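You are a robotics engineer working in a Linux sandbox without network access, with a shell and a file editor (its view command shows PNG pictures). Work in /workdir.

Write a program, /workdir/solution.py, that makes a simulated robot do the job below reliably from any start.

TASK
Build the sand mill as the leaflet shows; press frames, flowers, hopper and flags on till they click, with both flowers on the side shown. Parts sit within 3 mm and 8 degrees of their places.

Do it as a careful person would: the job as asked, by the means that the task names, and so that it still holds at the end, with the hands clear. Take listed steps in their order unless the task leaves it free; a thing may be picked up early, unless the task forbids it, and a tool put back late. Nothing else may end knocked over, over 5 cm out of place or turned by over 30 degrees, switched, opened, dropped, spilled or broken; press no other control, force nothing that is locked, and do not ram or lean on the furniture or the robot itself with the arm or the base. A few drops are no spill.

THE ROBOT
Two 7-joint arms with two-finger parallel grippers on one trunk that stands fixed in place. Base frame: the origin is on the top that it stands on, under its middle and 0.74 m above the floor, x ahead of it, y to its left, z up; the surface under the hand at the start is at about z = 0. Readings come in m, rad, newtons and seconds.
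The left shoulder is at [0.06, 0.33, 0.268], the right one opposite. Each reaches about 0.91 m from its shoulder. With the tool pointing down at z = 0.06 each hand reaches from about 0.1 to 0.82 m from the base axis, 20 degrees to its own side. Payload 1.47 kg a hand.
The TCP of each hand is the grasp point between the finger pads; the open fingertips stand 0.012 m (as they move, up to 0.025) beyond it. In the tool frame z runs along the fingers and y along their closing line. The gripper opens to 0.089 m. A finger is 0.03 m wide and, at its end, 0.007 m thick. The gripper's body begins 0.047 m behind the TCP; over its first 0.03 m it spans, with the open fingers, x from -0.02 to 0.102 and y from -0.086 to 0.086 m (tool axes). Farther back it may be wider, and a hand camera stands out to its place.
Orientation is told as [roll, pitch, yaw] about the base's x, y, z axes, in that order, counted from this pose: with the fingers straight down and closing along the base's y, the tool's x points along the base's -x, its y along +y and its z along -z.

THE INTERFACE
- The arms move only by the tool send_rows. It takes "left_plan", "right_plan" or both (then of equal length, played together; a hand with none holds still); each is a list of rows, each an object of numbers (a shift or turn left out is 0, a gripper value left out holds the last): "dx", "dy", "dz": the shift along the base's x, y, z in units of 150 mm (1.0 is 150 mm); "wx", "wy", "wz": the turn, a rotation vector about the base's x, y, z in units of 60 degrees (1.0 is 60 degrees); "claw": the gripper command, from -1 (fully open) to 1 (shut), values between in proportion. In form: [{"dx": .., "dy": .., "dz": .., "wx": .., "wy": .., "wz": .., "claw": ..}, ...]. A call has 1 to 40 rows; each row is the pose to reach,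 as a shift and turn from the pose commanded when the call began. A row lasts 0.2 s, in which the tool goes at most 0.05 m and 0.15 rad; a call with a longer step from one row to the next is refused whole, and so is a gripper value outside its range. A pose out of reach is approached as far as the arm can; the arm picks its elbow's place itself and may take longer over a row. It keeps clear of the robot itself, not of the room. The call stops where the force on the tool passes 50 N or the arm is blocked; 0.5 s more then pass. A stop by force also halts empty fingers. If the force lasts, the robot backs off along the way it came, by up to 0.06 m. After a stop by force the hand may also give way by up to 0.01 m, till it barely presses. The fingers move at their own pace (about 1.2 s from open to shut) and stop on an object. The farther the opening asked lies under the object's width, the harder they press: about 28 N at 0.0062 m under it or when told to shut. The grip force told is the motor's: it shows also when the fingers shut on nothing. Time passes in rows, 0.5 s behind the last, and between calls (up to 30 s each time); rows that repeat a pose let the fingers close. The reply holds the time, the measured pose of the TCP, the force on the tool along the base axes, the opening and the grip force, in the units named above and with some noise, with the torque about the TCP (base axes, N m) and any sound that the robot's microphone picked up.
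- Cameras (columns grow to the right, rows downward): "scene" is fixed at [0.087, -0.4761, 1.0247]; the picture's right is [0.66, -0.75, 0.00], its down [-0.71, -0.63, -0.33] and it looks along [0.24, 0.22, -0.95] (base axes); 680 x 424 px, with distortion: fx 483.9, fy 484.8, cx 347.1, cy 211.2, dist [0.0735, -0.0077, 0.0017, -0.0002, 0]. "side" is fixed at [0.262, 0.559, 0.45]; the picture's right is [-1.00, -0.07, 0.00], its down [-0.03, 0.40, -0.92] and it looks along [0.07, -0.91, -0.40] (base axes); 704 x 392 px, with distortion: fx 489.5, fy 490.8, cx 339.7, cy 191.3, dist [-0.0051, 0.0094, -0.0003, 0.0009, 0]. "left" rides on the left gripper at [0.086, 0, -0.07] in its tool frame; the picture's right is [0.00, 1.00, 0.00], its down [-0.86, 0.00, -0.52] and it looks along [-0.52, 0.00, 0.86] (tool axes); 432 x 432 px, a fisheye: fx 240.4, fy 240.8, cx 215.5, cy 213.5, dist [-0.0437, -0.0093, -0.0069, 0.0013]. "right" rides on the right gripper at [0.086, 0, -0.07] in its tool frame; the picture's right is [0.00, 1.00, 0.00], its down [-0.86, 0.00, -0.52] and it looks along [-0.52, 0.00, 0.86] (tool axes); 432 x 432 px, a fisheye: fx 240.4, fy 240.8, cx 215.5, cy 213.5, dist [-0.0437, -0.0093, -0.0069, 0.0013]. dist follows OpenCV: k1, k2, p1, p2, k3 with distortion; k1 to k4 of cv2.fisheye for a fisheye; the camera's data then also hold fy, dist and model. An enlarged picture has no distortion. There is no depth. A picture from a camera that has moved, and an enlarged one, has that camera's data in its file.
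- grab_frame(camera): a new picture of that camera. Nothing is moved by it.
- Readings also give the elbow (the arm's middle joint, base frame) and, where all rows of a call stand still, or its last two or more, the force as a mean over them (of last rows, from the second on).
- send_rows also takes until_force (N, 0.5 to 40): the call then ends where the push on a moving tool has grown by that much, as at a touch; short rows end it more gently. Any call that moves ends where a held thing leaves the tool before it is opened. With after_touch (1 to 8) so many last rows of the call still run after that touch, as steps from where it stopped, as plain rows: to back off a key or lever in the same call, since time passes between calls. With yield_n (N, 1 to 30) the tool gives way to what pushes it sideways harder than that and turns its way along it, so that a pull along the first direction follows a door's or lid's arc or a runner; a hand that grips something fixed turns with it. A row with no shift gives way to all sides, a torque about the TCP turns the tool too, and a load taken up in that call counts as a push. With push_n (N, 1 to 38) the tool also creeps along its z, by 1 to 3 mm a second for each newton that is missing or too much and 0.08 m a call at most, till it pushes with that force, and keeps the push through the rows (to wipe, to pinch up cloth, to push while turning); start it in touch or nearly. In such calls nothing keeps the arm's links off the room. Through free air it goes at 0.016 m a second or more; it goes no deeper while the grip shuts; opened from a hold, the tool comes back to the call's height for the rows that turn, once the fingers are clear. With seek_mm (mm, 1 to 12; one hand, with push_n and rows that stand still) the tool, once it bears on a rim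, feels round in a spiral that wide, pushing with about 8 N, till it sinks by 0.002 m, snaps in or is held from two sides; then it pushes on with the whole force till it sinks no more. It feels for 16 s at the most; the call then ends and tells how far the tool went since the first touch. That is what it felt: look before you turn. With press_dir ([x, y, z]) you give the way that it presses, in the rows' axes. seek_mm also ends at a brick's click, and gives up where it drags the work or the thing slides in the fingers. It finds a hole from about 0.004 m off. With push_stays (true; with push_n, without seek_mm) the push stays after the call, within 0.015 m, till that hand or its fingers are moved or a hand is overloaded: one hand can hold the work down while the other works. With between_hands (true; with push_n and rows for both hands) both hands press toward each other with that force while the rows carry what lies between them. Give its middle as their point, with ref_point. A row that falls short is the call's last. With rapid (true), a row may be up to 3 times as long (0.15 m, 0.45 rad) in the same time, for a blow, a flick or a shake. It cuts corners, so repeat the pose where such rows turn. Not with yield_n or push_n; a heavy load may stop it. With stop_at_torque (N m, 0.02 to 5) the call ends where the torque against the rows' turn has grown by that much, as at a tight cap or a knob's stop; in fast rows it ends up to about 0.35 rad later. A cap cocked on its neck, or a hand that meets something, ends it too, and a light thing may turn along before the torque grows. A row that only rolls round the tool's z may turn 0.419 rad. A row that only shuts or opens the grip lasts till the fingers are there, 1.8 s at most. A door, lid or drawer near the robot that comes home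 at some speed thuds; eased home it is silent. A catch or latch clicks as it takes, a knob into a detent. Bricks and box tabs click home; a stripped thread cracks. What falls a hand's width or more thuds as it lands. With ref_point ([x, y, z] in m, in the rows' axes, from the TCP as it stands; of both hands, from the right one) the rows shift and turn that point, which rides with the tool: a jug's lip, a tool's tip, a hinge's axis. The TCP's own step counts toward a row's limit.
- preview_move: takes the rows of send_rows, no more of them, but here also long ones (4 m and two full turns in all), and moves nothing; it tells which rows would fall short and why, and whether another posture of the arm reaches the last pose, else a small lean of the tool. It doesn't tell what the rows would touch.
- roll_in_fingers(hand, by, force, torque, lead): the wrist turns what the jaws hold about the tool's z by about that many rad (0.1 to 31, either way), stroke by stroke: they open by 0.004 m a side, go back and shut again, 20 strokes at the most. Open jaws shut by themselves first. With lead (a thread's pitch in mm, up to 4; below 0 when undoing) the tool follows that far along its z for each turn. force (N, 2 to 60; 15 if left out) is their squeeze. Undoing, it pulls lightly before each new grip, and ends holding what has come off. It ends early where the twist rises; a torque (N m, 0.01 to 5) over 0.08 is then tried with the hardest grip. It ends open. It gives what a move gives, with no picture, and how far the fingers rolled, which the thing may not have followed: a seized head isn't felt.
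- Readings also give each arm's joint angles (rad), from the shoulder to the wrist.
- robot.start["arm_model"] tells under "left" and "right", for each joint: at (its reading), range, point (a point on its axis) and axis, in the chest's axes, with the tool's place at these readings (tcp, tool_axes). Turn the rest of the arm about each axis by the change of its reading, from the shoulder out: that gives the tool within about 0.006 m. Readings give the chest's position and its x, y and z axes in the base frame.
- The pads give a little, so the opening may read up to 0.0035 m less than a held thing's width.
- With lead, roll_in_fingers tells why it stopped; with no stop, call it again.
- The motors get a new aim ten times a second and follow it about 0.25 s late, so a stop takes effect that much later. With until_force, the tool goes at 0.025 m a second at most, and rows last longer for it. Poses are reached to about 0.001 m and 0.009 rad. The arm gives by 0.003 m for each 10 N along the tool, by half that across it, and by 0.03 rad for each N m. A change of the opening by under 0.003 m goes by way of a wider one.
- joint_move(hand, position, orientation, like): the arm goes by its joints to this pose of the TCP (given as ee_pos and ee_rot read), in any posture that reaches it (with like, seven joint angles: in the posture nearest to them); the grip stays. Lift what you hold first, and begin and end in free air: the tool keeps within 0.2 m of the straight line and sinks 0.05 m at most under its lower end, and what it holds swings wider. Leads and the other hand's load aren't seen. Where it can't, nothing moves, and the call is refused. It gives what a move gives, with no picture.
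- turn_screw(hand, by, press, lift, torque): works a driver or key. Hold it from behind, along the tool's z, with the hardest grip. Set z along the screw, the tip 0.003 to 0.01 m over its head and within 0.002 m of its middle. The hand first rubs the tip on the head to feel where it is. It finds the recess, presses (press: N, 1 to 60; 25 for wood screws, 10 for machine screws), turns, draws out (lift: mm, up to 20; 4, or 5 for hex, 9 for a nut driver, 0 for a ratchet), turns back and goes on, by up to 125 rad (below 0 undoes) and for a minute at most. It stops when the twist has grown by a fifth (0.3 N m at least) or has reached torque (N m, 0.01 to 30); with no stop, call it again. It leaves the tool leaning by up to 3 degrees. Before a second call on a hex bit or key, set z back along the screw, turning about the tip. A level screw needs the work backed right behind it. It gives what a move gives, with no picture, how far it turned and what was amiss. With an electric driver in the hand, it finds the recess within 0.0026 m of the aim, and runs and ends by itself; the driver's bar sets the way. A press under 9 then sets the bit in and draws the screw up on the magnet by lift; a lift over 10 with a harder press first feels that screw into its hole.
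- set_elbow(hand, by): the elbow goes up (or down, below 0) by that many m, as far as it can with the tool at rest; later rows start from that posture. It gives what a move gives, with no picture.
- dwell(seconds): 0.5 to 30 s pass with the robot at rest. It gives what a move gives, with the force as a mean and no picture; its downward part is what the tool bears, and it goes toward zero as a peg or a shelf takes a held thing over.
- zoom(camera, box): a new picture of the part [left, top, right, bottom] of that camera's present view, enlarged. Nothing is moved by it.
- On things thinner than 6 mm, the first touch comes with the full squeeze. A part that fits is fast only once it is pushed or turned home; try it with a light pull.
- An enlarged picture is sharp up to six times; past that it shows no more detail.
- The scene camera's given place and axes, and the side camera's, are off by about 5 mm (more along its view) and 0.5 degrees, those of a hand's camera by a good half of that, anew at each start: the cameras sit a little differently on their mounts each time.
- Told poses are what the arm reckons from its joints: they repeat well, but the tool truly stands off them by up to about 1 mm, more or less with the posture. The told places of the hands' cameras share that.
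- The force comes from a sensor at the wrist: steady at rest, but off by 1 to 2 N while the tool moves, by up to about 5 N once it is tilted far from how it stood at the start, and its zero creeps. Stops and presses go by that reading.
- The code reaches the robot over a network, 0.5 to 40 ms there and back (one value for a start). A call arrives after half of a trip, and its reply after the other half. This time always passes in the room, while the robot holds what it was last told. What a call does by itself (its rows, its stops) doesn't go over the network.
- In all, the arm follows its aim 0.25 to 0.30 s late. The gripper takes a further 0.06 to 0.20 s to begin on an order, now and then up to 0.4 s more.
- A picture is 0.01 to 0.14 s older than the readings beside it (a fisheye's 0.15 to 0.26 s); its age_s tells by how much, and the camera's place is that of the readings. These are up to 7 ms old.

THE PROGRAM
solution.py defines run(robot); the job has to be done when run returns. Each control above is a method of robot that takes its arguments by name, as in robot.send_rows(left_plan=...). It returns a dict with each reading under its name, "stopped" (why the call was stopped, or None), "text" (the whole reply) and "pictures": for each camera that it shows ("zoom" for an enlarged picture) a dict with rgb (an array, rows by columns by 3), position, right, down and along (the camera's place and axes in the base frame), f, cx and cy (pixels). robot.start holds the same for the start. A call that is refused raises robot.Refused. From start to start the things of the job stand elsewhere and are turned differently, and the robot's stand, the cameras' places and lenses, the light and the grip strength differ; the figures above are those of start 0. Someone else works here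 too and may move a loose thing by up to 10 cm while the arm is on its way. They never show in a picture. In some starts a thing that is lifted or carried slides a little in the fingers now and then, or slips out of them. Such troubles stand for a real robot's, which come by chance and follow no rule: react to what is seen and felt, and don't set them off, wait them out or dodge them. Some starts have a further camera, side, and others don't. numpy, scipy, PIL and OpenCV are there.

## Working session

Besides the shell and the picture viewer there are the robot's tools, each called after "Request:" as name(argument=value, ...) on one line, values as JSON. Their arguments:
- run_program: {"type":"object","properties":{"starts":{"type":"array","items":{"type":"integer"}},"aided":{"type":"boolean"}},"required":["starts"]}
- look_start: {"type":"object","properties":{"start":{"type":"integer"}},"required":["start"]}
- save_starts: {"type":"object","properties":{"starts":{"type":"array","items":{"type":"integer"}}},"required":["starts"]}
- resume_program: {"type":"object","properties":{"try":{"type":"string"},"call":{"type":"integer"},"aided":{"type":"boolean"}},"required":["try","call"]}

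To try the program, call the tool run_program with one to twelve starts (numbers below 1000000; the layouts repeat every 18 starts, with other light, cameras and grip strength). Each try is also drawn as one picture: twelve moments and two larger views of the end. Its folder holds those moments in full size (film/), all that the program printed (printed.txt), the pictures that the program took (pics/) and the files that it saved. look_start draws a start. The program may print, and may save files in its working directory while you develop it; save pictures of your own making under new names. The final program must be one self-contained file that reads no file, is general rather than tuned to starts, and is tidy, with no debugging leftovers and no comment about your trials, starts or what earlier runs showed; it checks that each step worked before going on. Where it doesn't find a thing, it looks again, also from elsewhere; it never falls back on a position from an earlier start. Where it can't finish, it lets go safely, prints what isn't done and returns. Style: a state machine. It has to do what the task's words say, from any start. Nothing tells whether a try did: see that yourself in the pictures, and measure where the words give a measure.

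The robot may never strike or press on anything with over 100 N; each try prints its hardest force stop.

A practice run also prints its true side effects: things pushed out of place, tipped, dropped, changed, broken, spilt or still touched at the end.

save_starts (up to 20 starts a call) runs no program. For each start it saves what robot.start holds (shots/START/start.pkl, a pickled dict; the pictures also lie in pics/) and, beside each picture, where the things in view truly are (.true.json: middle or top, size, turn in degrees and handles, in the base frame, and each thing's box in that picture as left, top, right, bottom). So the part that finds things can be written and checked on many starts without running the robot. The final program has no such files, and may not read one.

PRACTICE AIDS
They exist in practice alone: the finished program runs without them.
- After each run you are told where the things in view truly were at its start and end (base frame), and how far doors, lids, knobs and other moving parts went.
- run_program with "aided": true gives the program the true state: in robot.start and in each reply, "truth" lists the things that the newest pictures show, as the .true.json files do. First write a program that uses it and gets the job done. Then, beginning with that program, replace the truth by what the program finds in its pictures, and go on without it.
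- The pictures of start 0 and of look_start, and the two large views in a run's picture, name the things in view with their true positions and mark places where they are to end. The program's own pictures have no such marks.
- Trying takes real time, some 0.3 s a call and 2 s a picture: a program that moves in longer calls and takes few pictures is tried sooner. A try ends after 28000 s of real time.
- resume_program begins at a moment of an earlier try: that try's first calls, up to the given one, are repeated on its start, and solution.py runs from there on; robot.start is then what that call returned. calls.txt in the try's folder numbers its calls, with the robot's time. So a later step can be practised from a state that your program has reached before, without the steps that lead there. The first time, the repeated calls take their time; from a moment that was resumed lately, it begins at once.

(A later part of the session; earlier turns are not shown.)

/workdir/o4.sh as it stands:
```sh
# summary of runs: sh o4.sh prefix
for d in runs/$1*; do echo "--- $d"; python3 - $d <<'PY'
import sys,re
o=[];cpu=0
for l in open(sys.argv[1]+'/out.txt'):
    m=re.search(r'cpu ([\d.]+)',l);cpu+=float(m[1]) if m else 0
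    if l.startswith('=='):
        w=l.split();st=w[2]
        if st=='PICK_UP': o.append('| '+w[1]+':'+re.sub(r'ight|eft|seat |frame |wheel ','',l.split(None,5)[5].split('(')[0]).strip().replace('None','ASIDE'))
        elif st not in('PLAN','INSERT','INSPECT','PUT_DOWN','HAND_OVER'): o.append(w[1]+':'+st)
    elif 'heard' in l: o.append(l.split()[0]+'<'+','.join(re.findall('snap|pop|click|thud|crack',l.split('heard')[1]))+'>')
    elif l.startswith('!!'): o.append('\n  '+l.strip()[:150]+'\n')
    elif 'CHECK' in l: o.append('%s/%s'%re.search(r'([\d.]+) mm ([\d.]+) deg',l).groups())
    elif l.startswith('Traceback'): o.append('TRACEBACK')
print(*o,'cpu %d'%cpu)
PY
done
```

Request:
run_program(starts=[74,75,76,78,81,82,86,89])

```text
start 74: the program ran to its end; ended at 1093 s after 706 calls; force stops 0; side effects: none; picture: runs/043_start74/film.png
truly, at the start (base frame, m): green mill base middle [0.257, 0.012, 0.014], turned 3.0 degrees; white mill floor middle [0.108, -0.07, 0.008], turned -113.0 degrees; purple mill roof middle [0.308, -0.175, 0.008], turned -117.0 degrees; yellow mill wheel middle [0.215, 0.161, 0.031], turned 160.0 degrees; orange mill wheel middle [0.195, 0.294, 0.023], turned 180.0 degrees; red toy spade middle [0.34, -0.312, 0.053], turned -90.0 degrees; blue toy rake middle [0.34, -0.378, 0.048], turned -90.0 degrees; white sieve middle [0.401, -0.039, 0.014], turned -159.0 degrees; tall blue frame middle [0.345, 0.29, 0.055], turned -90.0 degrees; short teal frame middle [0.345, 0.24, 0.046], turned -90.0 degrees; tall blue frame middle [0.345, 0.19, 0.055], turned -90.0 degrees; short teal frame middle [0.345, 0.14, 0.046], turned -90.0 degrees; pink flower middle [0.22, -0.312, 0.03], turned -90.0 degrees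; yellow flag middle [0.157, -0.413, 0.004], turned -8.0 degrees; pink flower middle [0.29, -0.362, 0.03], turned -78.0 degrees; yellow flag middle [0.487, -0.331, 0.004], turned 18.0 degrees
truly, at the end (base frame, m): green mill base middle [0.297, -0.027, 0.014], turned -89.0 degrees; white mill floor middle [0.294, -0.028, 0.105], turned -90.0 degrees; purple mill roof middle [0.362, 0.002, 0.046], turned -31.0 degrees; yellow mill wheel middle [0.296, -0.033, 0.057], turned -180.0 degrees; orange mill wheel middle [0.283, -0.204, 0.023], turned 0.0 degrees; red toy spade middle [0.34, -0.312, 0.053], turned -90.0 degrees; blue toy rake middle [0.34, -0.378, 0.048], turned -90.0 degrees; white sieve middle [0.401, -0.04, 0.014], turned -159.0 degrees; tall blue frame middle [0.296, -0.057, 0.056], turned -90.0 degrees; short teal frame middle [0.292, -0.058, 0.14], turned -90.0 degrees; tall blue frame middle [0.295, 0.002, 0.056], turned -90.0 degrees; short teal frame middle [0.292, 0.002, 0.14], turned -90.0 degrees; pink flower middle [0.296, -0.073, 0.057], turned 0.0 degrees; yellow flag middle [0.157, -0.413, 0.004], turned -8.0 degrees; pink flower middle [0.283, -0.164, 0.023], turned 0.0 degrees; yellow flag middle [0.487, -0.331, 0.004], turned 18.0 degrees
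PUT_DOWN: the right arm was stopped: stopped (right hand): the held thing left the tool; the commanded pose is now the measured one
INSERT: the flower did not click
INSERT: the orange wheel is not where it was expected
SURVEY: the base was not found
PUT_DOWN: the flower is not where it was expected
SURVEY: the base was not found
SURVEY: the base was not found
SURVEY: the base was not found
SURVEY: the base was not found
SURVEY: the base was not found
Not done: the flower is not in its place
Not done: the hopper is not in its place
Not done: the rake is not in its place
Not done: the spade is not in its place
Not done: the flag is not in its place
Not done: the flag is not in its place
Not done: the sieve is not in its place
Not done: 3 of the joints did not click

start 75: the program ran to its end; ended at 1131 s after 721 calls; force stops 0; side effects: none; picture: runs/043_start75/film.png
truly, at the start (base frame, m): green mill base middle [0.271, -0.031, 0.014], turned -91.0 degrees; white mill floor middle [0.121, -0.071, 0.008], turned -16.0 degrees; purple mill roof middle [0.316, -0.231, 0.008], turned -2.0 degrees; yellow mill wheel middle [0.114, 0.097, 0.031], turned -177.0 degrees; orange mill wheel middle [0.268, 0.274, 0.023], turned -174.0 degrees; red toy spade middle [0.34, -0.312, 0.053], turned -90.0 degrees; blue toy rake middle [0.34, -0.378, 0.048], turned -90.0 degrees; white sieve middle [0.144, 0.262, 0.014], turned -162.0 degrees; tall blue frame middle [0.345, 0.29, 0.055], turned -90.0 degrees; short teal frame middle [0.345, 0.24, 0.046], turned -90.0 degrees; tall blue frame middle [0.345, 0.19, 0.055], turned -90.0 degrees; short teal frame middle [0.345, 0.14, 0.046], turned -90.0 degrees; pink flower middle [0.283, -0.338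, 0.03], turned -113.0 degrees; yellow flag middle [0.25, -0.216, 0.005], turned -20.0 degrees; pink flower middle [0.22, -0.378, 0.03], turned -90.0 degrees; yellow flag middle [0.314, -0.15, 0.004], turned -98.0 degrees
truly, at the end (base frame, m): green mill base middle [0.318, -0.047, 0.014], turned -90.0 degrees; white mill floor middle [0.319, -0.047, 0.105], turned -90.0 degrees; purple mill roof middle [0.103, 0.083, 0.008], turned 77.0 degrees; yellow mill wheel middle [0.318, -0.052, 0.057], turned -180.0 degrees; orange mill wheel middle [0.252, -0.206, 0.023], turned 41.0 degrees; red toy spade middle [0.34, -0.312, 0.053], turned -90.0 degrees; blue toy rake middle [0.34, -0.378, 0.048], turned -90.0 degrees; white sieve middle [0.144, 0.262, 0.014], turned -162.0 degrees; tall blue frame middle [0.319, -0.077, 0.056], turned -90.0 degrees; short teal frame middle [0.22, 0.168, 0.04], turned -135.0 degrees; tall blue frame middle [0.318, -0.017, 0.056], turned -90.0 degrees; short teal frame middle [0.179, -0.036, 0.04], turned -15.0 degrees; pink flower middle [0.319, -0.093, 0.057], turned -180.0 degrees; yellow flag middle [0.161, -0.092, 0.004], turned -144.0 degrees; pink flower middle [0.225, -0.176, 0.023], turned 41.0 degrees; yellow flag middle [0.314, -0.15, 0.004], turned -98.0 degrees
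PICK_UP: the fingers did not close on the hopper
PICK_UP: the hopper is not where it was expected
INSERT: the flower did not click
INSERT: the orange wheel is not where it was expected
SURVEY: the base was not found
PUT_DOWN: the flower is not where it was expected
INSERT: the floor is not where it was expected
INSERT: the floor is not where it was expected
SURVEY: the base was not found
INSERT: the floor is not where it was expected
Not done: the teal frame is not in its place
Not done: the teal frame is not in its place
Not done: the orange wheel is not in its place
Not done: the roof is not in its place
Not done: the flower is not in its place
Not done: the hopper is not in its place
Not done: the rake is not in its place
Not done: the spade is not in its place
Not done: the flag is not in its place
Not done: the flag is not in its place
Not done: the sieve is not in its place
Not done: 1 of the joints did not click

start 76: the program ran to its end; ended at 885 s after 560 calls; force stops 2, the hardest at 60 N; side effects: none; picture: runs/043_start76/film.png
truly, at the start (base frame, m): green mill base middle [0.248, -0.269, 0.014], turned -93.0 degrees; white mill floor middle [0.206, -0.432, 0.008], turned -53.0 degrees; purple mill roof middle [0.374, -0.465, 0.008], turned -94.0 degrees; yellow mill wheel middle [0.261, -0.121, 0.031], turned 170.0 degrees; orange mill wheel middle [0.139, -0.059, 0.023], turned -152.0 degrees; red toy spade middle [0.39, -0.562, 0.053], turned -90.0 degrees; blue toy rake middle [0.39, -0.628, 0.048], turned -90.0 degrees; white sieve middle [0.456, -0.233, 0.014], turned -13.0 degrees; tall blue frame middle [0.395, 0.04, 0.055], turned -90.0 degrees; short teal frame middle [0.395, -0.01, 0.046], turned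 -90.0 degrees; tall blue frame middle [0.395, -0.06, 0.055], turned -90.0 degrees; short teal frame middle [0.395, -0.11, 0.046], turned -90.0 degrees; pink flower middle [0.295, -0.567, 0.03], turned -97.0 degrees; yellow flag middle [0.479, -0.553, 0.004], turned -63.0 degrees; pink flower middle [0.27, -0.628, 0.03], turned -90.0 degrees; yellow flag middle [0.185, -0.578, 0.015], turned 156.0 degrees
truly, at the end (base frame, m): green mill base middle [0.246, -0.28, 0.014], turned -93.0 degrees; white mill floor middle [0.251, -0.281, 0.105], turned 87.0 degrees; purple mill roof middle [0.255, -0.281, 0.179], turned -93.0 degrees; yellow mill wheel middle [0.248, -0.276, 0.057], turned -3.0 degrees; orange mill wheel middle [0.252, -0.287, 0.14], turned 177.0 degrees; red toy spade middle [0.335, -0.634, 0.026], turned -146.0 degrees; blue toy rake middle [0.39, -0.628, 0.048], turned -90.0 degrees; white sieve middle [0.456, -0.233, 0.014], turned -13.0 degrees; tall blue frame middle [0.25, -0.25, 0.056], turned -93.0 degrees; short teal frame middle [0.251, -0.311, 0.139], turned -93.0 degrees; tall blue frame middle [0.246, -0.311, 0.056], turned -93.0 degrees; short teal frame middle [0.254, -0.251, 0.139], turned -93.0 degrees; pink flower middle [0.28, -0.063, 0.01], turned 144.0 degrees; yellow flag middle [0.479, -0.553, 0.004], turned -63.0 degrees; pink flower middle [0.27, -0.628, 0.03], turned -90.0 degrees; yellow flag middle [0.185, -0.578, 0.015], turned 156.0 degrees
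PICK_UP: seen from close by, the flower needs another grasp
PICK_UP: the right arm was stopped: stopped (right hand): the force on the tool passed its limit at 57 N (the readings are from after the stop); the commanded pose is now the measured one
PICK_UP: the fingers met something on their way to the flower
PICK_UP: the right hand was stopped: stopped in row 2 (right hand): the force on the tool passed its limit at 60 N (the readings are from after the stop); the commanded pose is now the measured one
PICK_UP: the fingers met something on their way to the flower
INSERT: the flower caught on its way in
INSERT: the flower caught on its way in
INSERT: the yellow wheel is not where it was expected
PUT_DOWN: the flower is not where it was expected
INSERT: the yellow wheel is not where it was expected
Not done: the flower is not in its place
Not done: the flower is not in its place
Not done: the hopper is not in its place
Not done: the rake is not in its place
Not done: the spade is not in its place
Not done: the flag is not in its place
Not done: the flag is not in its place
Not done: the sieve is not in its place
Not done: 2 of the joints did not click

start 78: the program ran to its end; ended at 1186 s after 571 calls; force stops 0; side effects: none; picture: runs/043_start78/film.png
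truly, at the start (base frame, m): green mill base middle [0.263, -0.118, 0.014], turned -180.0 degrees; white mill floor middle [0.188, -0.308, 0.008], turned -146.0 degrees; purple mill roof middle [0.355, -0.303, 0.008], turned -91.0 degrees; yellow mill wheel middle [0.183, 0.015, 0.031], turned -143.0 degrees; orange mill wheel middle [0.214, 0.15, 0.023], turned -155.0 degrees; red toy spade middle [0.39, -0.412, 0.053], turned -90.0 degrees; blue toy rake middle [0.39, -0.478, 0.048], turned -90.0 degrees; white sieve middle [0.425, -0.094, 0.014], turned -1.0 degrees; tall blue frame middle [0.395, 0.19, 0.055], turned -90.0 degrees; short teal frame middle [0.395, 0.14, 0.046], turned -90.0 degrees; tall blue frame middle [0.395, 0.09, 0.055], turned -90.0 degrees; short teal frame middle [0.395, 0.04, 0.046], turned -90.0 degrees; pink flower middle [0.286, -0.423, 0.03], turned -91.0 degrees; yellow flag middle [0.208, -0.501, 0.004], turned 6.0 degrees; pink flower middle [0.27, -0.478, 0.03], turned -88.0 degrees; yellow flag middle [0.508, -0.532, 0.004], turned -76.0 degrees
truly, at the end (base frame, m): green mill base middle [0.319, -0.117, 0.014], turned -90.0 degrees; white mill floor middle [0.319, -0.117, 0.104], turned 90.0 degrees; purple mill roof middle [0.319, -0.117, 0.178], turned -91.0 degrees; yellow mill wheel middle [0.319, -0.122, 0.056], turned 180.0 degrees; orange mill wheel middle [0.319, -0.122, 0.139], turned 180.0 degrees; red toy spade middle [0.39, -0.412, 0.053], turned -90.0 degrees; blue toy rake middle [0.39, -0.478, 0.048], turned -90.0 degrees; white sieve middle [0.425, -0.094, 0.014], turned -1.0 degrees; tall blue frame middle [0.319, -0.087, 0.055], turned -90.0 degrees; short teal frame middle [0.319, -0.087, 0.138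], turned -90.0 degrees; tall blue frame middle [0.319, -0.147, 0.055], turned -91.0 degrees; short teal frame middle [0.319, -0.147, 0.138], turned -90.0 degrees; pink flower middle [0.286, -0.423, 0.03], turned -91.0 degrees; yellow flag middle [0.208, -0.501, 0.004], turned 6.0 degrees; pink flower middle [0.27, -0.478, 0.03], turned -88.0 degrees; yellow flag middle [0.508, -0.532, 0.004], turned -76.0 degrees
PLAN: no way was found to fetch the flower
PLAN: no way was found to fetch the flower
PLAN: no way was found to fetch the flower
PLAN: no way was found to fetch the flower
PLAN: no way was found to fetch the flower
PLAN: no way was found to fetch the flower
PLAN: no way was found to fetch the flower
PLAN: no way was found to fetch the flower
PLAN: no way was found to fetch the flower
PLAN: no way was found to fetch the flower
Not done: the flower is not in its place
Not done: the flower is not in its place
Not done: the hopper is not in its place
Not done: the rake is not in its place
Not done: the spade is not in its place
Not done: the flag is not in its place
Not done: the flag is not in its place
Not done: the sieve is not in its place
Not done: 2 of the joints did not click

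start 81: the program ran to its end; ended at 1243 s after 788 calls; force stops 0; side effects: none; picture: runs/043_start81/film.png
truly, at the start (base frame, m): green mill base middle [0.349, -0.057, 0.014], turned -96.0 degrees; white mill floor middle [0.078, -0.189, 0.008], turned -90.0 degrees; purple mill roof middle [0.325, -0.236, 0.008], turned 12.0 degrees; yellow mill wheel middle [0.268, 0.091, 0.031], turned -174.0 degrees; orange mill wheel middle [0.174, 0.197, 0.023], turned -168.0 degrees; red toy spade middle [0.39, -0.362, 0.053], turned -90.0 degrees; blue toy rake middle [0.39, -0.428, 0.048], turned -90.0 degrees; white sieve middle [0.212, -0.01, 0.014], turned 157.0 degrees; tall blue frame middle [0.395, 0.24, 0.055], turned -90.0 degrees; short teal frame middle [0.395, 0.19, 0.046], turned -90.0 degrees; tall blue frame middle [0.395, 0.14, 0.055], turned -90.0 degrees; short teal frame middle [0.395, 0.09, 0.046], turned -90.0 degrees; pink flower middle [0.288, -0.372, 0.03], turned -91.0 degrees; yellow flag middle [0.24, -0.385, 0.013], turned 176.0 degrees; pink flower middle [0.27, -0.428, 0.03], turned -90.0 degrees; yellow flag middle [0.446, -0.272, 0.013], turned 160.0 degrees
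truly, at the end (base frame, m): green mill base middle [0.348, -0.055, 0.014], turned -96.0 degrees; white mill floor middle [0.347, -0.055, 0.104], turned 85.0 degrees; purple mill roof middle [0.346, -0.054, 0.178], turned -95.0 degrees; yellow mill wheel middle [0.347, -0.061, 0.056], turned 175.0 degrees; orange mill wheel middle [0.347, -0.061, 0.139], turned 175.0 degrees; red toy spade middle [0.394, 0.003, 0.053], turned -97.0 degrees; blue toy rake middle [0.382, -0.121, 0.048], turned 87.0 degrees; white sieve middle [0.212, -0.01, 0.014], turned 157.0 degrees; tall blue frame middle [0.35, -0.025, 0.055], turned -95.0 degrees; short teal frame middle [0.349, -0.025, 0.138], turned -95.0 degrees; tall blue frame middle [0.344, -0.085, 0.055], turned -95.0 degrees; short teal frame middle [0.344, -0.085, 0.138], turned -95.0 degrees; pink flower middle [0.343, -0.101, 0.056], turned -5.0 degrees; yellow flag middle [0.24, -0.385, 0.013], turned 176.0 degrees; pink flower middle [0.343, -0.101, 0.139], turned -4.0 degrees; yellow flag middle [0.353, -0.097, 0.214], turned -95.0 degrees
PICK_UP: seen from close by, the flower needs another grasp
PLAN: no way was found to fetch the flag
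PLAN: no way was found to fetch the flag
PLAN: no way was found to fetch the flag
PLAN: no way was found to fetch the flag
PLAN: no way was found to fetch the flag
PLAN: no way was found to fetch the orange wheel
PLAN: no way was found to fetch the orange wheel
PLAN: no way was found to fetch the teal frame
PLAN: no way was found to fetch the teal frame
Not done: the teal frame is not in its place
Not done: the orange wheel is not in its place
Not done: the flag is not in its place
Not done: the sieve is not in its place
Not done: 1 of the joints did not click

start 82: the program ran to its end; ended at 610 s after 449 calls; force stops 0; side effects: none; picture: runs/043_start82/film.png
truly, at the start (base frame, m): green mill base middle [0.168, 0.018, 0.014], turned -3.0 degrees; white mill floor middle [0.095, -0.129, 0.008], turned 95.0 degrees; purple mill roof middle [0.316, -0.105, 0.008], turned 117.0 degrees; yellow mill wheel middle [0.197, 0.138, 0.031], turned 179.0 degrees; orange mill wheel middle [0.175, 0.32, 0.023], turned 175.0 degrees; red toy spade middle [0.29, -0.312, 0.053], turned -90.0 degrees; blue toy rake middle [0.29, -0.378, 0.048], turned -90.0 degrees; white sieve middle [0.306, 0.006, 0.014], turned -138.0 degrees; tall blue frame middle [0.295, 0.29, 0.055], turned -90.0 degrees; short teal frame middle [0.295, 0.24, 0.046], turned -90.0 degrees; tall blue frame middle [0.295, 0.19, 0.055], turned -90.0 degrees; short teal frame middle [0.295, 0.14, 0.046], turned -90.0 degrees; pink flower middle [0.195, -0.319, 0.03], turned -92.0 degrees; yellow flag middle [0.355, -0.452, 0.004], turned -85.0 degrees; pink flower middle [0.17, -0.378, 0.03], turned -90.0 degrees; yellow flag middle [0.09, -0.201, 0.013], turned -135.0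 degrees
truly, at the end (base frame, m): green mill base middle [0.319, 0.001, 0.014], turned -90.0 degrees; white mill floor middle [0.319, 0.0, 0.104], turned 90.0 degrees; purple mill roof middle [0.2, -0.153, 0.008], turned 117.0 degrees; yellow mill wheel middle [0.319, -0.005, 0.056], turned 0.0 degrees; orange mill wheel middle [0.175, 0.32, 0.023], turned 175.0 degrees; red toy spade middle [0.29, -0.312, 0.053], turned -90.0 degrees; blue toy rake middle [0.29, -0.378, 0.048], turned -90.0 degrees; white sieve middle [0.1, 0.148, 0.014], turned -93.0 degrees; tall blue frame middle [0.319, -0.03, 0.055], turned -90.0 degrees; short teal frame middle [0.319, 0.03, 0.138], turned -90.0 degrees; tall blue frame middle [0.319, 0.03, 0.055], turned -90.0 degrees; short teal frame middle [0.319, -0.03, 0.138], turned -90.0 degrees; pink flower middle [0.195, -0.319, 0.03], turned -92.0 degrees; yellow flag middle [0.355, -0.452, 0.004], turned -85.0 degrees; pink flower middle [0.17, -0.378, 0.03], turned -90.0 degrees; yellow flag middle [0.086, -0.205, 0.015], turned -135.0 degrees
INSERT: the blue frame caught on its way in
PICK_UP: the fingers did not close on the orange wheel
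PICK_UP: the fingers did not close on the orange wheel
PICK_UP: the fingers did not close on the orange wheel
PICK_UP: the fingers did not close on the orange wheel
PICK_UP: the fingers did not close on the orange wheel
PICK_UP: the fingers did not close on the orange wheel
PICK_UP: the fingers did not close on the orange wheel
PICK_UP: the fingers did not close on the orange wheel
PICK_UP: the fingers did not close on the orange wheel
Not done: the orange wheel is not in its place
Not done: the roof is not in its place
Not done: the flower is not in its place
Not done: the flower is not in its place
Not done: the hopper is not in its place
Not done: the rake is not in its place
Not done: the spade is not in its place
Not done: the flag is not in its place
Not done: the flag is not in its place
Not done: the sieve is not in its place
Not done: 2 of the joints did not click

start 86: the program ran to its end; ended at 902 s after 396 calls; force stops 0; side effects: none; picture: runs/043_start86/film.png
truly, at the start (base frame, m): green mill base middle [0.225, -0.044, 0.014], turned -56.0 degrees; white mill floor middle [-0.002, -0.116, 0.008], turned 21.0 degrees; purple mill roof middle [0.487, -0.303, 0.008], turned 70.0 degrees; yellow mill wheel middle [0.155, 0.144, 0.031], turned -152.0 degrees; orange mill wheel middle [0.244, 0.307, 0.023], turned 171.0 degrees; red toy spade middle [0.34, -0.312, 0.053], turned -90.0 degrees; blue toy rake middle [0.34, -0.378, 0.048], turned -90.0 degrees; white sieve middle [0.42, 0.03, 0.014], turned 63.0 degrees; tall blue frame middle [0.345, 0.29, 0.055], turned -90.0 degrees; short teal frame middle [0.345, 0.24, 0.046], turned -90.0 degrees; tall blue frame middle [0.345, 0.19, 0.055], turned -90.0 degrees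; short teal frame middle [0.345, 0.14, 0.046], turned -90.0 degrees; pink flower middle [0.27, -0.317, 0.03], turned -81.0 degrees; yellow flag middle [0.515, -0.321, 0.01], turned -105.0 degrees; pink flower middle [0.22, -0.378, 0.03], turned -90.0 degrees; yellow flag middle [0.415, -0.208, 0.017], turned -157.0 degrees
truly, at the end (base frame, m): green mill base middle [0.319, -0.042, 0.014], turned -90.0 degrees; white mill floor middle [-0.002, -0.116, 0.008], turned 21.0 degrees; purple mill roof middle [0.487, -0.303, 0.008], turned 70.0 degrees; yellow mill wheel middle [0.319, -0.048, 0.056], turned 180.0 degrees; orange mill wheel middle [0.244, 0.307, 0.023], turned 171.0 degrees; red toy spade middle [0.34, -0.312, 0.053], turned -90.0 degrees; blue toy rake middle [0.34, -0.378, 0.048], turned -90.0 degrees; white sieve middle [0.42, 0.03, 0.014], turned 63.0 degrees; tall blue frame middle [0.319, -0.072, 0.055], turned -90.0 degrees; short teal frame middle [0.345, 0.24, 0.046], turned -90.0 degrees; tall blue frame middle [0.319, -0.012, 0.055], turned -90.0 degrees; short teal frame middle [0.345, 0.14, 0.046], turned -90.0 degrees; pink flower middle [0.27, -0.317, 0.03], turned -81.0 degrees; yellow flag middle [0.515, -0.321, 0.01], turned -105.0 degrees; pink flower middle [0.22, -0.378, 0.03], turned -90.0 degrees; yellow flag middle [0.415, -0.208, 0.017], turned -157.0 degrees
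PICK_UP: no room to work for the left hand
PLAN: no way was found to fetch the floor
PLAN: no way was found to fetch the floor
PLAN: no way was found to fetch the floor
PLAN: no way was found to fetch the floor
PLAN: no way was found to fetch the floor
PLAN: no way was found to fetch the floor
PLAN: no way was found to fetch the floor
PLAN: no way was found to fetch the floor
PLAN: no way was found to fetch the floor
Not done: the floor is not in its place
Not done: the teal frame is not in its place
Not done: the teal frame is not in its place
Not done: the orange wheel is not in its place
Not done: the roof is not in its place
Not done: the flower is not in its place
Not done: the flower is not in its place
Not done: the hopper is not in its place
Not done: the rake is not in its place
Not done: the spade is not in its place
Not done: the flag is not in its place
Not done: the flag is not in its place
Not done: the sieve is not in its place

start 89: the program ran to its end; ended at 1120 s after 628 calls; force stops 0; side effects: none; picture: runs/043_start89/film.png
truly, at the start (base frame, m): green mill base middle [0.292, -0.051, 0.014], turned -88.0 degrees; white mill floor middle [0.167, -0.23, 0.008], turned -84.0 degrees; purple mill roof middle [0.319, -0.253, 0.008], turned -92.0 degrees; yellow mill wheel middle [0.155, 0.106, 0.031], turned 160.0 degrees; orange mill wheel middle [0.169, 0.23, 0.023], turned -175.0 degrees; red toy spade middle [0.34, -0.362, 0.053], turned -90.0 degrees; blue toy rake middle [0.34, -0.428, 0.048], turned -90.0 degrees; white sieve middle [0.126, -0.062, 0.014], turned -16.0 degrees; tall blue frame middle [0.345, 0.24, 0.055], turned -90.0 degrees; short teal frame middle [0.345, 0.19, 0.046], turned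 -90.0 degrees; tall blue frame middle [0.345, 0.14, 0.055], turned -90.0 degrees; short teal frame middle [0.345, 0.09, 0.046], turned -90.0 degrees; pink flower middle [0.22, -0.362, 0.03], turned -90.0 degrees; yellow flag middle [0.412, -0.126, 0.004], turned -164.0 degrees; pink flower middle [0.287, -0.417, 0.03], turned -64.0 degrees; yellow flag middle [0.259, -0.198, 0.004], turned -53.0 degrees
truly, at the end (base frame, m): green mill base middle [0.291, -0.051, 0.014], turned -88.0 degrees; white mill floor middle [0.29, -0.051, 0.104], turned -88.0 degrees; purple mill roof middle [0.29, -0.051, 0.178], turned -88.0 degrees; yellow mill wheel middle [0.291, -0.058, 0.056], turned -177.0 degrees; orange mill wheel middle [0.291, -0.056, 0.139], turned -178.0 degrees; red toy spade middle [0.34, -0.362, 0.053], turned -90.0 degrees; blue toy rake middle [0.34, -0.428, 0.048], turned -90.0 degrees; white sieve middle [0.126, -0.062, 0.014], turned -16.0 degrees; tall blue frame middle [0.292, -0.081, 0.055], turned -88.0 degrees; short teal frame middle [0.289, -0.021, 0.138], turned -88.0 degrees; tall blue frame middle [0.29, -0.021, 0.055], turned -88.0 degrees; short teal frame middle [0.292, -0.08, 0.138], turned -88.0 degrees; pink flower middle [0.22, -0.362, 0.03], turned -90.0 degrees; yellow flag middle [0.412, -0.126, 0.004], turned -164.0 degrees; pink flower middle [0.293, -0.098, 0.056], turned 3.0 degrees; yellow flag middle [0.259, -0.198, 0.004], turned -53.0 degrees
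PLAN: no way was found to fetch the flower
PLAN: no way was found to fetch the flower
PLAN: no way was found to fetch the flower
PLAN: no way was found to fetch the flower
PLAN: no way was found to fetch the flower
PLAN: no way was found to fetch the flower
PLAN: no way was found to fetch the flower
PLAN: no way was found to fetch the teal frame
PLAN: no way was found to fetch the teal frame
PLAN: no way was found to fetch the teal frame
Not done: the teal frame is not in its place
Not done: the flower is not in its place
Not done: the hopper is not in its place
Not done: the rake is not in its place
Not done: the spade is not in its place
Not done: the flag is not in its place
Not done: the flag is not in its place
Not done: the sieve is not in its place
Not done: 1 of the joints did not click
```

```bash
cd /workdir; sh o4.sh 043 | sed 's/ [0-2]\.[0-9]\/[0-3]\.[0-9]//g; s/#[0-9]*<snap>/S/g; s/#[0-9]*<pop>/P/g; s/ [0-9]*:RECOVER//g' | cut -c1-900
```

```text
--- runs/043_start74
0:SURVEY | 63:base r 0 
  !! PUT_DOWN: the right arm was stopped: stopped (right hand): the held thing left the tool; the commanded pose is now the measured one
 76:SURVEY | 107:base r 0 | 126:blue l 1 S | 160:blue l 2 S | 195:yellow r 3 | 227:floor l 4 | 259:teal l 5 P P S | 291:teal r 6 S | 324:orange r 7 | 359:roof l 8 | 392:flower r 9 S | 434:flower l ASIDE | 461:flower r 10 S 
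  !! INSERT: the flower did not click
 P P 
  !! INSERT: the orange wheel is not where it was expected
 509:SURVEY #512<thud> 
  !! SURVEY: the base was not found
 
  !! PUT_DOWN: the flower is not where it was expected
 548:SURVEY 
  !! SURVEY: the base was not found
 578:SURVEY 
  !! SURVEY: the base was not found
 606:SURVEY 
  !! SURVEY: the base was not found
 635:SURVEY 
  !! SURVEY: the base was not found
 666:SURVEY 
  !! SURVEY: the base was not found
 696:FINISH 
  !! Not done: the flower is not in its place
 
  !! Not done: the hopper is not in its place
 
  !! Not done: the rake is not in its place
 
  !! Not done: the spade is not in its place
 
  !! Not done: the flag is not in its place
 
  !! Not done: the flag is not in its place
 
  !! Not done: the sieve is not in its place
 
  !! Not done: 3 of the joints did not click
 cpu 115
--- runs/043_start75
0:SURVEY | 62:hopper l ASIDE 
  !! PICK_UP: the fingers did not close on the hopper
 | 72:hopper r ASIDE 
  !! PICK_UP: the hopper is not where it was expected
 79:SURVEY | 108:base l 0 | 126:blue l 1 S | 159:blue l 2 S | 193:yellow r 3 | 230:floor l 4 | 262:teal l 5 #287<snap,pop> | 293:teal r 6 #319<pop,snap> | 325:orange r 7 | 357:flag l ASIDE | 379:roof l 8 | 408:flower l ASIDE | 426:flower r 9 S | 473:flower l ASIDE | 494:flower r 10 S 
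  !! INSERT: the flower did not click
 #536<pop,pop> S 
  !! INSERT: the orange wheel is not where it was expected
 P 544:SURVEY 
  !! SURVEY: the base was not found
 
  !! PUT_DOWN: the flower is not where it was expected
 584:SURVEY | 633:teal r 5 
  !! INSERT: the floor is not where it was expected
 
  !! INSERT: the floor is not where it was expected
 656:SURVEY 
  !! SURVEY: the base was not found
 | 692:teal l 5 
  !! INSERT: the floor is not where it was expected
 710:FINISH 
  !! Not done: the teal frame is not in its place
 
  !! Not done: the teal frame is not in its place
 
  !! Not done: the orange wheel is not in its place
 
  !! Not done: the roof is not in its place
 
  !! Not done: the flower is not in its place
 
  !! Not done: the hopper is not in its place
 
  !! Not done: the rake is not in its place
 
  !! Not done: the spade is not in its place
 
  !! Not done: the flag is not in its place
 
  !! Not done: the flag is not in its place
 
  !! Not done: the sieve is not in its place
 
  !! Not done: 1 of the joints did not click
 cpu 137
--- runs/043_start76
0:SURVEY | 57:blue l 1 S | 91:blue l 2 S | 125:yellow l 3 | 157:floor r 4 | 188:teal l 5 P #215<snap,pop> | 221:teal l 6 S | 253:orange l 7 | 286:roof r 8 | 316:flower r 9 
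  !! PICK_UP: seen from close by, the flower needs another grasp
 | 322:flower r 9 
  !! PICK_UP: the right arm was stopped: stopped (right hand): the force on the tool passed its limit at 57 N (the readings are from after the stop); th
 324:SURVEY | 358:flower r 9 
  !! PICK_UP: the fingers met something on their way to the flower
 | 366:flower r 9 
  !! PICK_UP: the right hand was stopped: stopped in row 2 (right hand): the force on the tool passed its limit at 60 N (the readings are from after the
 373:SURVEY | 401:flower r 9 
  !! PICK_UP: the fingers met something on their way to the flower
 | 408:flower r 9 
  !! INSERT: the flower caught on its way in
 5.0/1.4 
  !! INSERT: the flower caught on its way in
 
  !! INSERT: the yellow wheel is not where it was expected
 
  !! PUT_DOWN: the flower is not where it was expected
 484:SURVEY | 523:flower r 9 
  !! INSERT: the yellow wheel is not where it was expected
 542:FINISH 
  !! Not done: the flower is not in its place
 
  !! Not done: the flower is not in its place
 
  !! Not done: the hopper is not in its place
 
  !! Not done: the rake is not in its place
 
  !! Not done: the spade is not in its place
 
  !! Not done: the flag is not in its place
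 
  !! Not done: the flag is not in its place
 
  !! Not done: the sieve is not in its place
 
  !! Not done: 2 of the joints did not click
 cpu 106
--- runs/043_start78
0:SURVEY | 55:base l 0 | 73:blue l 1 S | 108:blue r 2 S | 147:yellow r 3 | 181:floor l 4 | 212:teal l 5 #237<pop,snap,pop> | 243:teal r 6 S | 276:orange r 7 | 308:roof l 8 
  !! PLAN: no way was found to fetch the flower
 339:SURVEY 
  !! PLAN: no way was found to fetch the flower
 367:SURVEY 
  !! PLAN: no way was found to fetch the flower
 392:SURVEY 
  !! PLAN: no way was found to fetch the flower
 417:SURVEY 
  !! PLAN: no way was found to fetch the flower
 442:SURVEY 
  !! PLAN: no way was found to fetch the flower
 467:SURVEY 
  !! PLAN: no way was found to fetch the flower
 492:SURVEY 
  !! PLAN: no way was found to fetch the flower
 519:SURVEY 
  !! PLAN: no way was found to fetch the flower
 544:SURVEY 
  !! PLAN: no way was found to fetch the flower
 569:FINISH 
  !! Not done: the flower is not in its place
 
  !! Not done: the flower is not in its place
 
  !! Not done: the hopper is not in its place
 
  !! Not done: the rake is not in its place
 
  !! Not done: the spade is not in its place
 
  !! Not done: the flag is not in its place
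 
  !! Not done: the flag is not in its place
 
  !! Not done: the sieve is not in its place
 
  !! Not done: 2 of the joints did not click
 cpu 415
--- runs/043_start81
0:SURVEY | 59:blue l 1 S | 93:blue l 2 S | 126:yellow r 3 | 157:floor l 4 | 188:teal l 5 S | 219:teal l 6 #246<snap,pop,pop> | 252:orange r 7 | 284:roof l 8 | 316:flower r 9 S | 361:flower r 10 
  !! PICK_UP: seen from close by, the flower needs another grasp
 | 367:flower r 10 S | 410:hopper l 11 S | 446:rake r 12 | 475:spade r 13 | 503:flag l 14 HO S 
  !! PLAN: no way was found to fetch the flag
 561:SURVEY 
  !! PLAN: no way was found to fetch the flag
 586:SURVEY 
  !! PLAN: no way was found to fetch the flag
 616:SURVEY 
  !! PLAN: no way was found to fetch the flag
 643:SURVEY 
  !! PLAN: no way was found to fetch the flag
 668:SURVEY 
  !! PLAN: no way was found to fetch the orange wheel
 695:SURVEY 
  !! PLAN: no way was found to fetch the orange wheel
 726:SURVEY 
  !! PLAN: no way was found to fetch the teal frame
 755:SURVEY 
  !! PLAN: no way was found to fetch the teal frame
 784:FINISH 
  !! Not done: the teal frame is not in its place
 
  !! Not done: the orange wheel is not in its place
 
  !! Not done: the flag is not in its place
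 
  !! Not done: the sieve is not in its place
 
  !! Not done: 1 of the joints did not click
 cpu 172
--- runs/043_start82
0:SURVEY | 63:roof l ASIDE | 81:sieve r ASIDE | 102:base r 0 | 120:blue r 1 S | 154:blue r 2 
  !! INSERT: the blue frame caught on its way in
 S | 201:yellow r 3 | 236:floor l 4 P | 267:teal r 5 #293<pop,snap> | 299:teal r 6 S | 332:orange r 7 
  !! PICK_UP: the fingers did not close on the orange wheel
 | 347:orange r 7 
  !! PICK_UP: the fingers did not close on the orange wheel
 | 357:orange r 7 
  !! PICK_UP: the fingers did not close on the orange wheel
 | 367:orange r 7 
  !! PICK_UP: the fingers did not close on the orange wheel
 | 378:orange r 7 
  !! PICK_UP: the fingers did not close on the orange wheel
 | 388:orange r 7 
  !! PICK_UP: the fingers did not close on the orange wheel
 | 399:orange r 7 
  !! PICK_UP: the fingers did not close on the orange wheel
 | 409:orange r 7 
  !! PICK_UP: the fingers did not close on the orange wheel
 | 419:orange r 7 
  !! PICK_UP: the fingers did not close on the orange wheel
 429:FINISH 
  !! Not done: the orange wheel is not in its place
 
  !! Not done: the roof is not in its place
 
  !! Not done: the flower is not in its place
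 
  !! Not done: the flower is not in its place
 
  !! Not done: the hopper is not in its place
 
  !! Not done: the rake is not in its place
 
  !! Not done: the spade is not in its place
 
  !! Not done: the flag is not in its place
 
  !! Not done: the flag is not in its place
 
  !! Not done: the sieve is not in its place
 
  !! Not done: 2 of the joints did not click
 cpu 69
--- runs/043_start86
0:SURVEY | 60:base r 0 | 79:blue l 1 S | 111:blue l 2 S | 144:yellow r 3 | 179:floor l 4 HO 
  !! PICK_UP: no room to work for the left hand
 
  !! PLAN: no way was found to fetch the floor
 180:SURVEY 
  !! PLAN: no way was found to fetch the floor
 208:SURVEY 
  !! PLAN: no way was found to fetch the floor
 234:SURVEY 
  !! PLAN: no way was found to fetch the floor
 264:SURVEY 
  !! PLAN: no way was found to fetch the floor
 290:SURVEY 
  !! PLAN: no way was found to fetch the floor
 315:SURVEY 
  !! PLAN: no way was found to fetch the floor
 340:SURVEY 
  !! PLAN: no way was found to fetch the floor
 366:SURVEY 
  !! PLAN: no way was found to fetch the floor
 394:FINISH 
  !! Not done: the floor is not in its place
 
  !! Not done: the teal frame is not in its place
 
  !! Not done: the teal frame is not in its place
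 
  !! Not done: the orange wheel is not in its place
 
  !! Not done: the roof is not in its place
 
  !! Not done: the flower is not in its place
 
  !! Not done: the flower is not in its place
 
  !! Not done: the hopper is not in its place
 
  !! Not done: the rake is not in its place
 
  !! Not done: the spade is not in its place
 
  !! Not done: the flag is not in its place
 
  !! Not done: the flag is not in its place
 
  !! Not done: the sieve is not in its place
 cpu 582
--- runs/043_start89
0:SURVEY | 59:blue l 1 S | 91:blue r 2 S | 126:yellow r 3 | 158:floor l 4 | 189:teal l 5 #213<pop,pop> S | 220:teal r 6 S | 254:orange r 7 | 285:roof l 8 | 316:flower r ASIDE | 334:flower r 9 S 
  !! PLAN: no way was found to fetch the flower
 379:SURVEY 
  !! PLAN: no way was found to fetch the flower
 408:SURVEY 
  !! PLAN: no way was found to fetch the flower
 433:SURVEY 
  !! PLAN: no way was found to fetch the flower
 458:SURVEY 
  !! PLAN: no way was found to fetch the flower
 483:SURVEY 
  !! PLAN: no way was found to fetch the flower
 508:SURVEY 
  !! PLAN: no way was found to fetch the flower
 533:SURVEY 
  !! PLAN: no way was found to fetch the teal frame
 563:SURVEY 
  !! PLAN: no way was found to fetch the teal frame
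 592:SURVEY 
  !! PLAN: no way was found to fetch the teal frame
 626:FINISH 
  !! Not done: the teal frame is not in its place
 
  !! Not done: the flower is not in its place
 
  !! Not done: the hopper is not in its place
 
  !! Not done: the rake is not in its place
 
  !! Not done: the spade is not in its place
 
  !! Not done: the flag is not in its place
 
  !! Not done: the flag is not in its place
 
  !! Not done: the sieve is not in its place
 
  !! Not done: 1 of the joints did not click
 cpu 227
```

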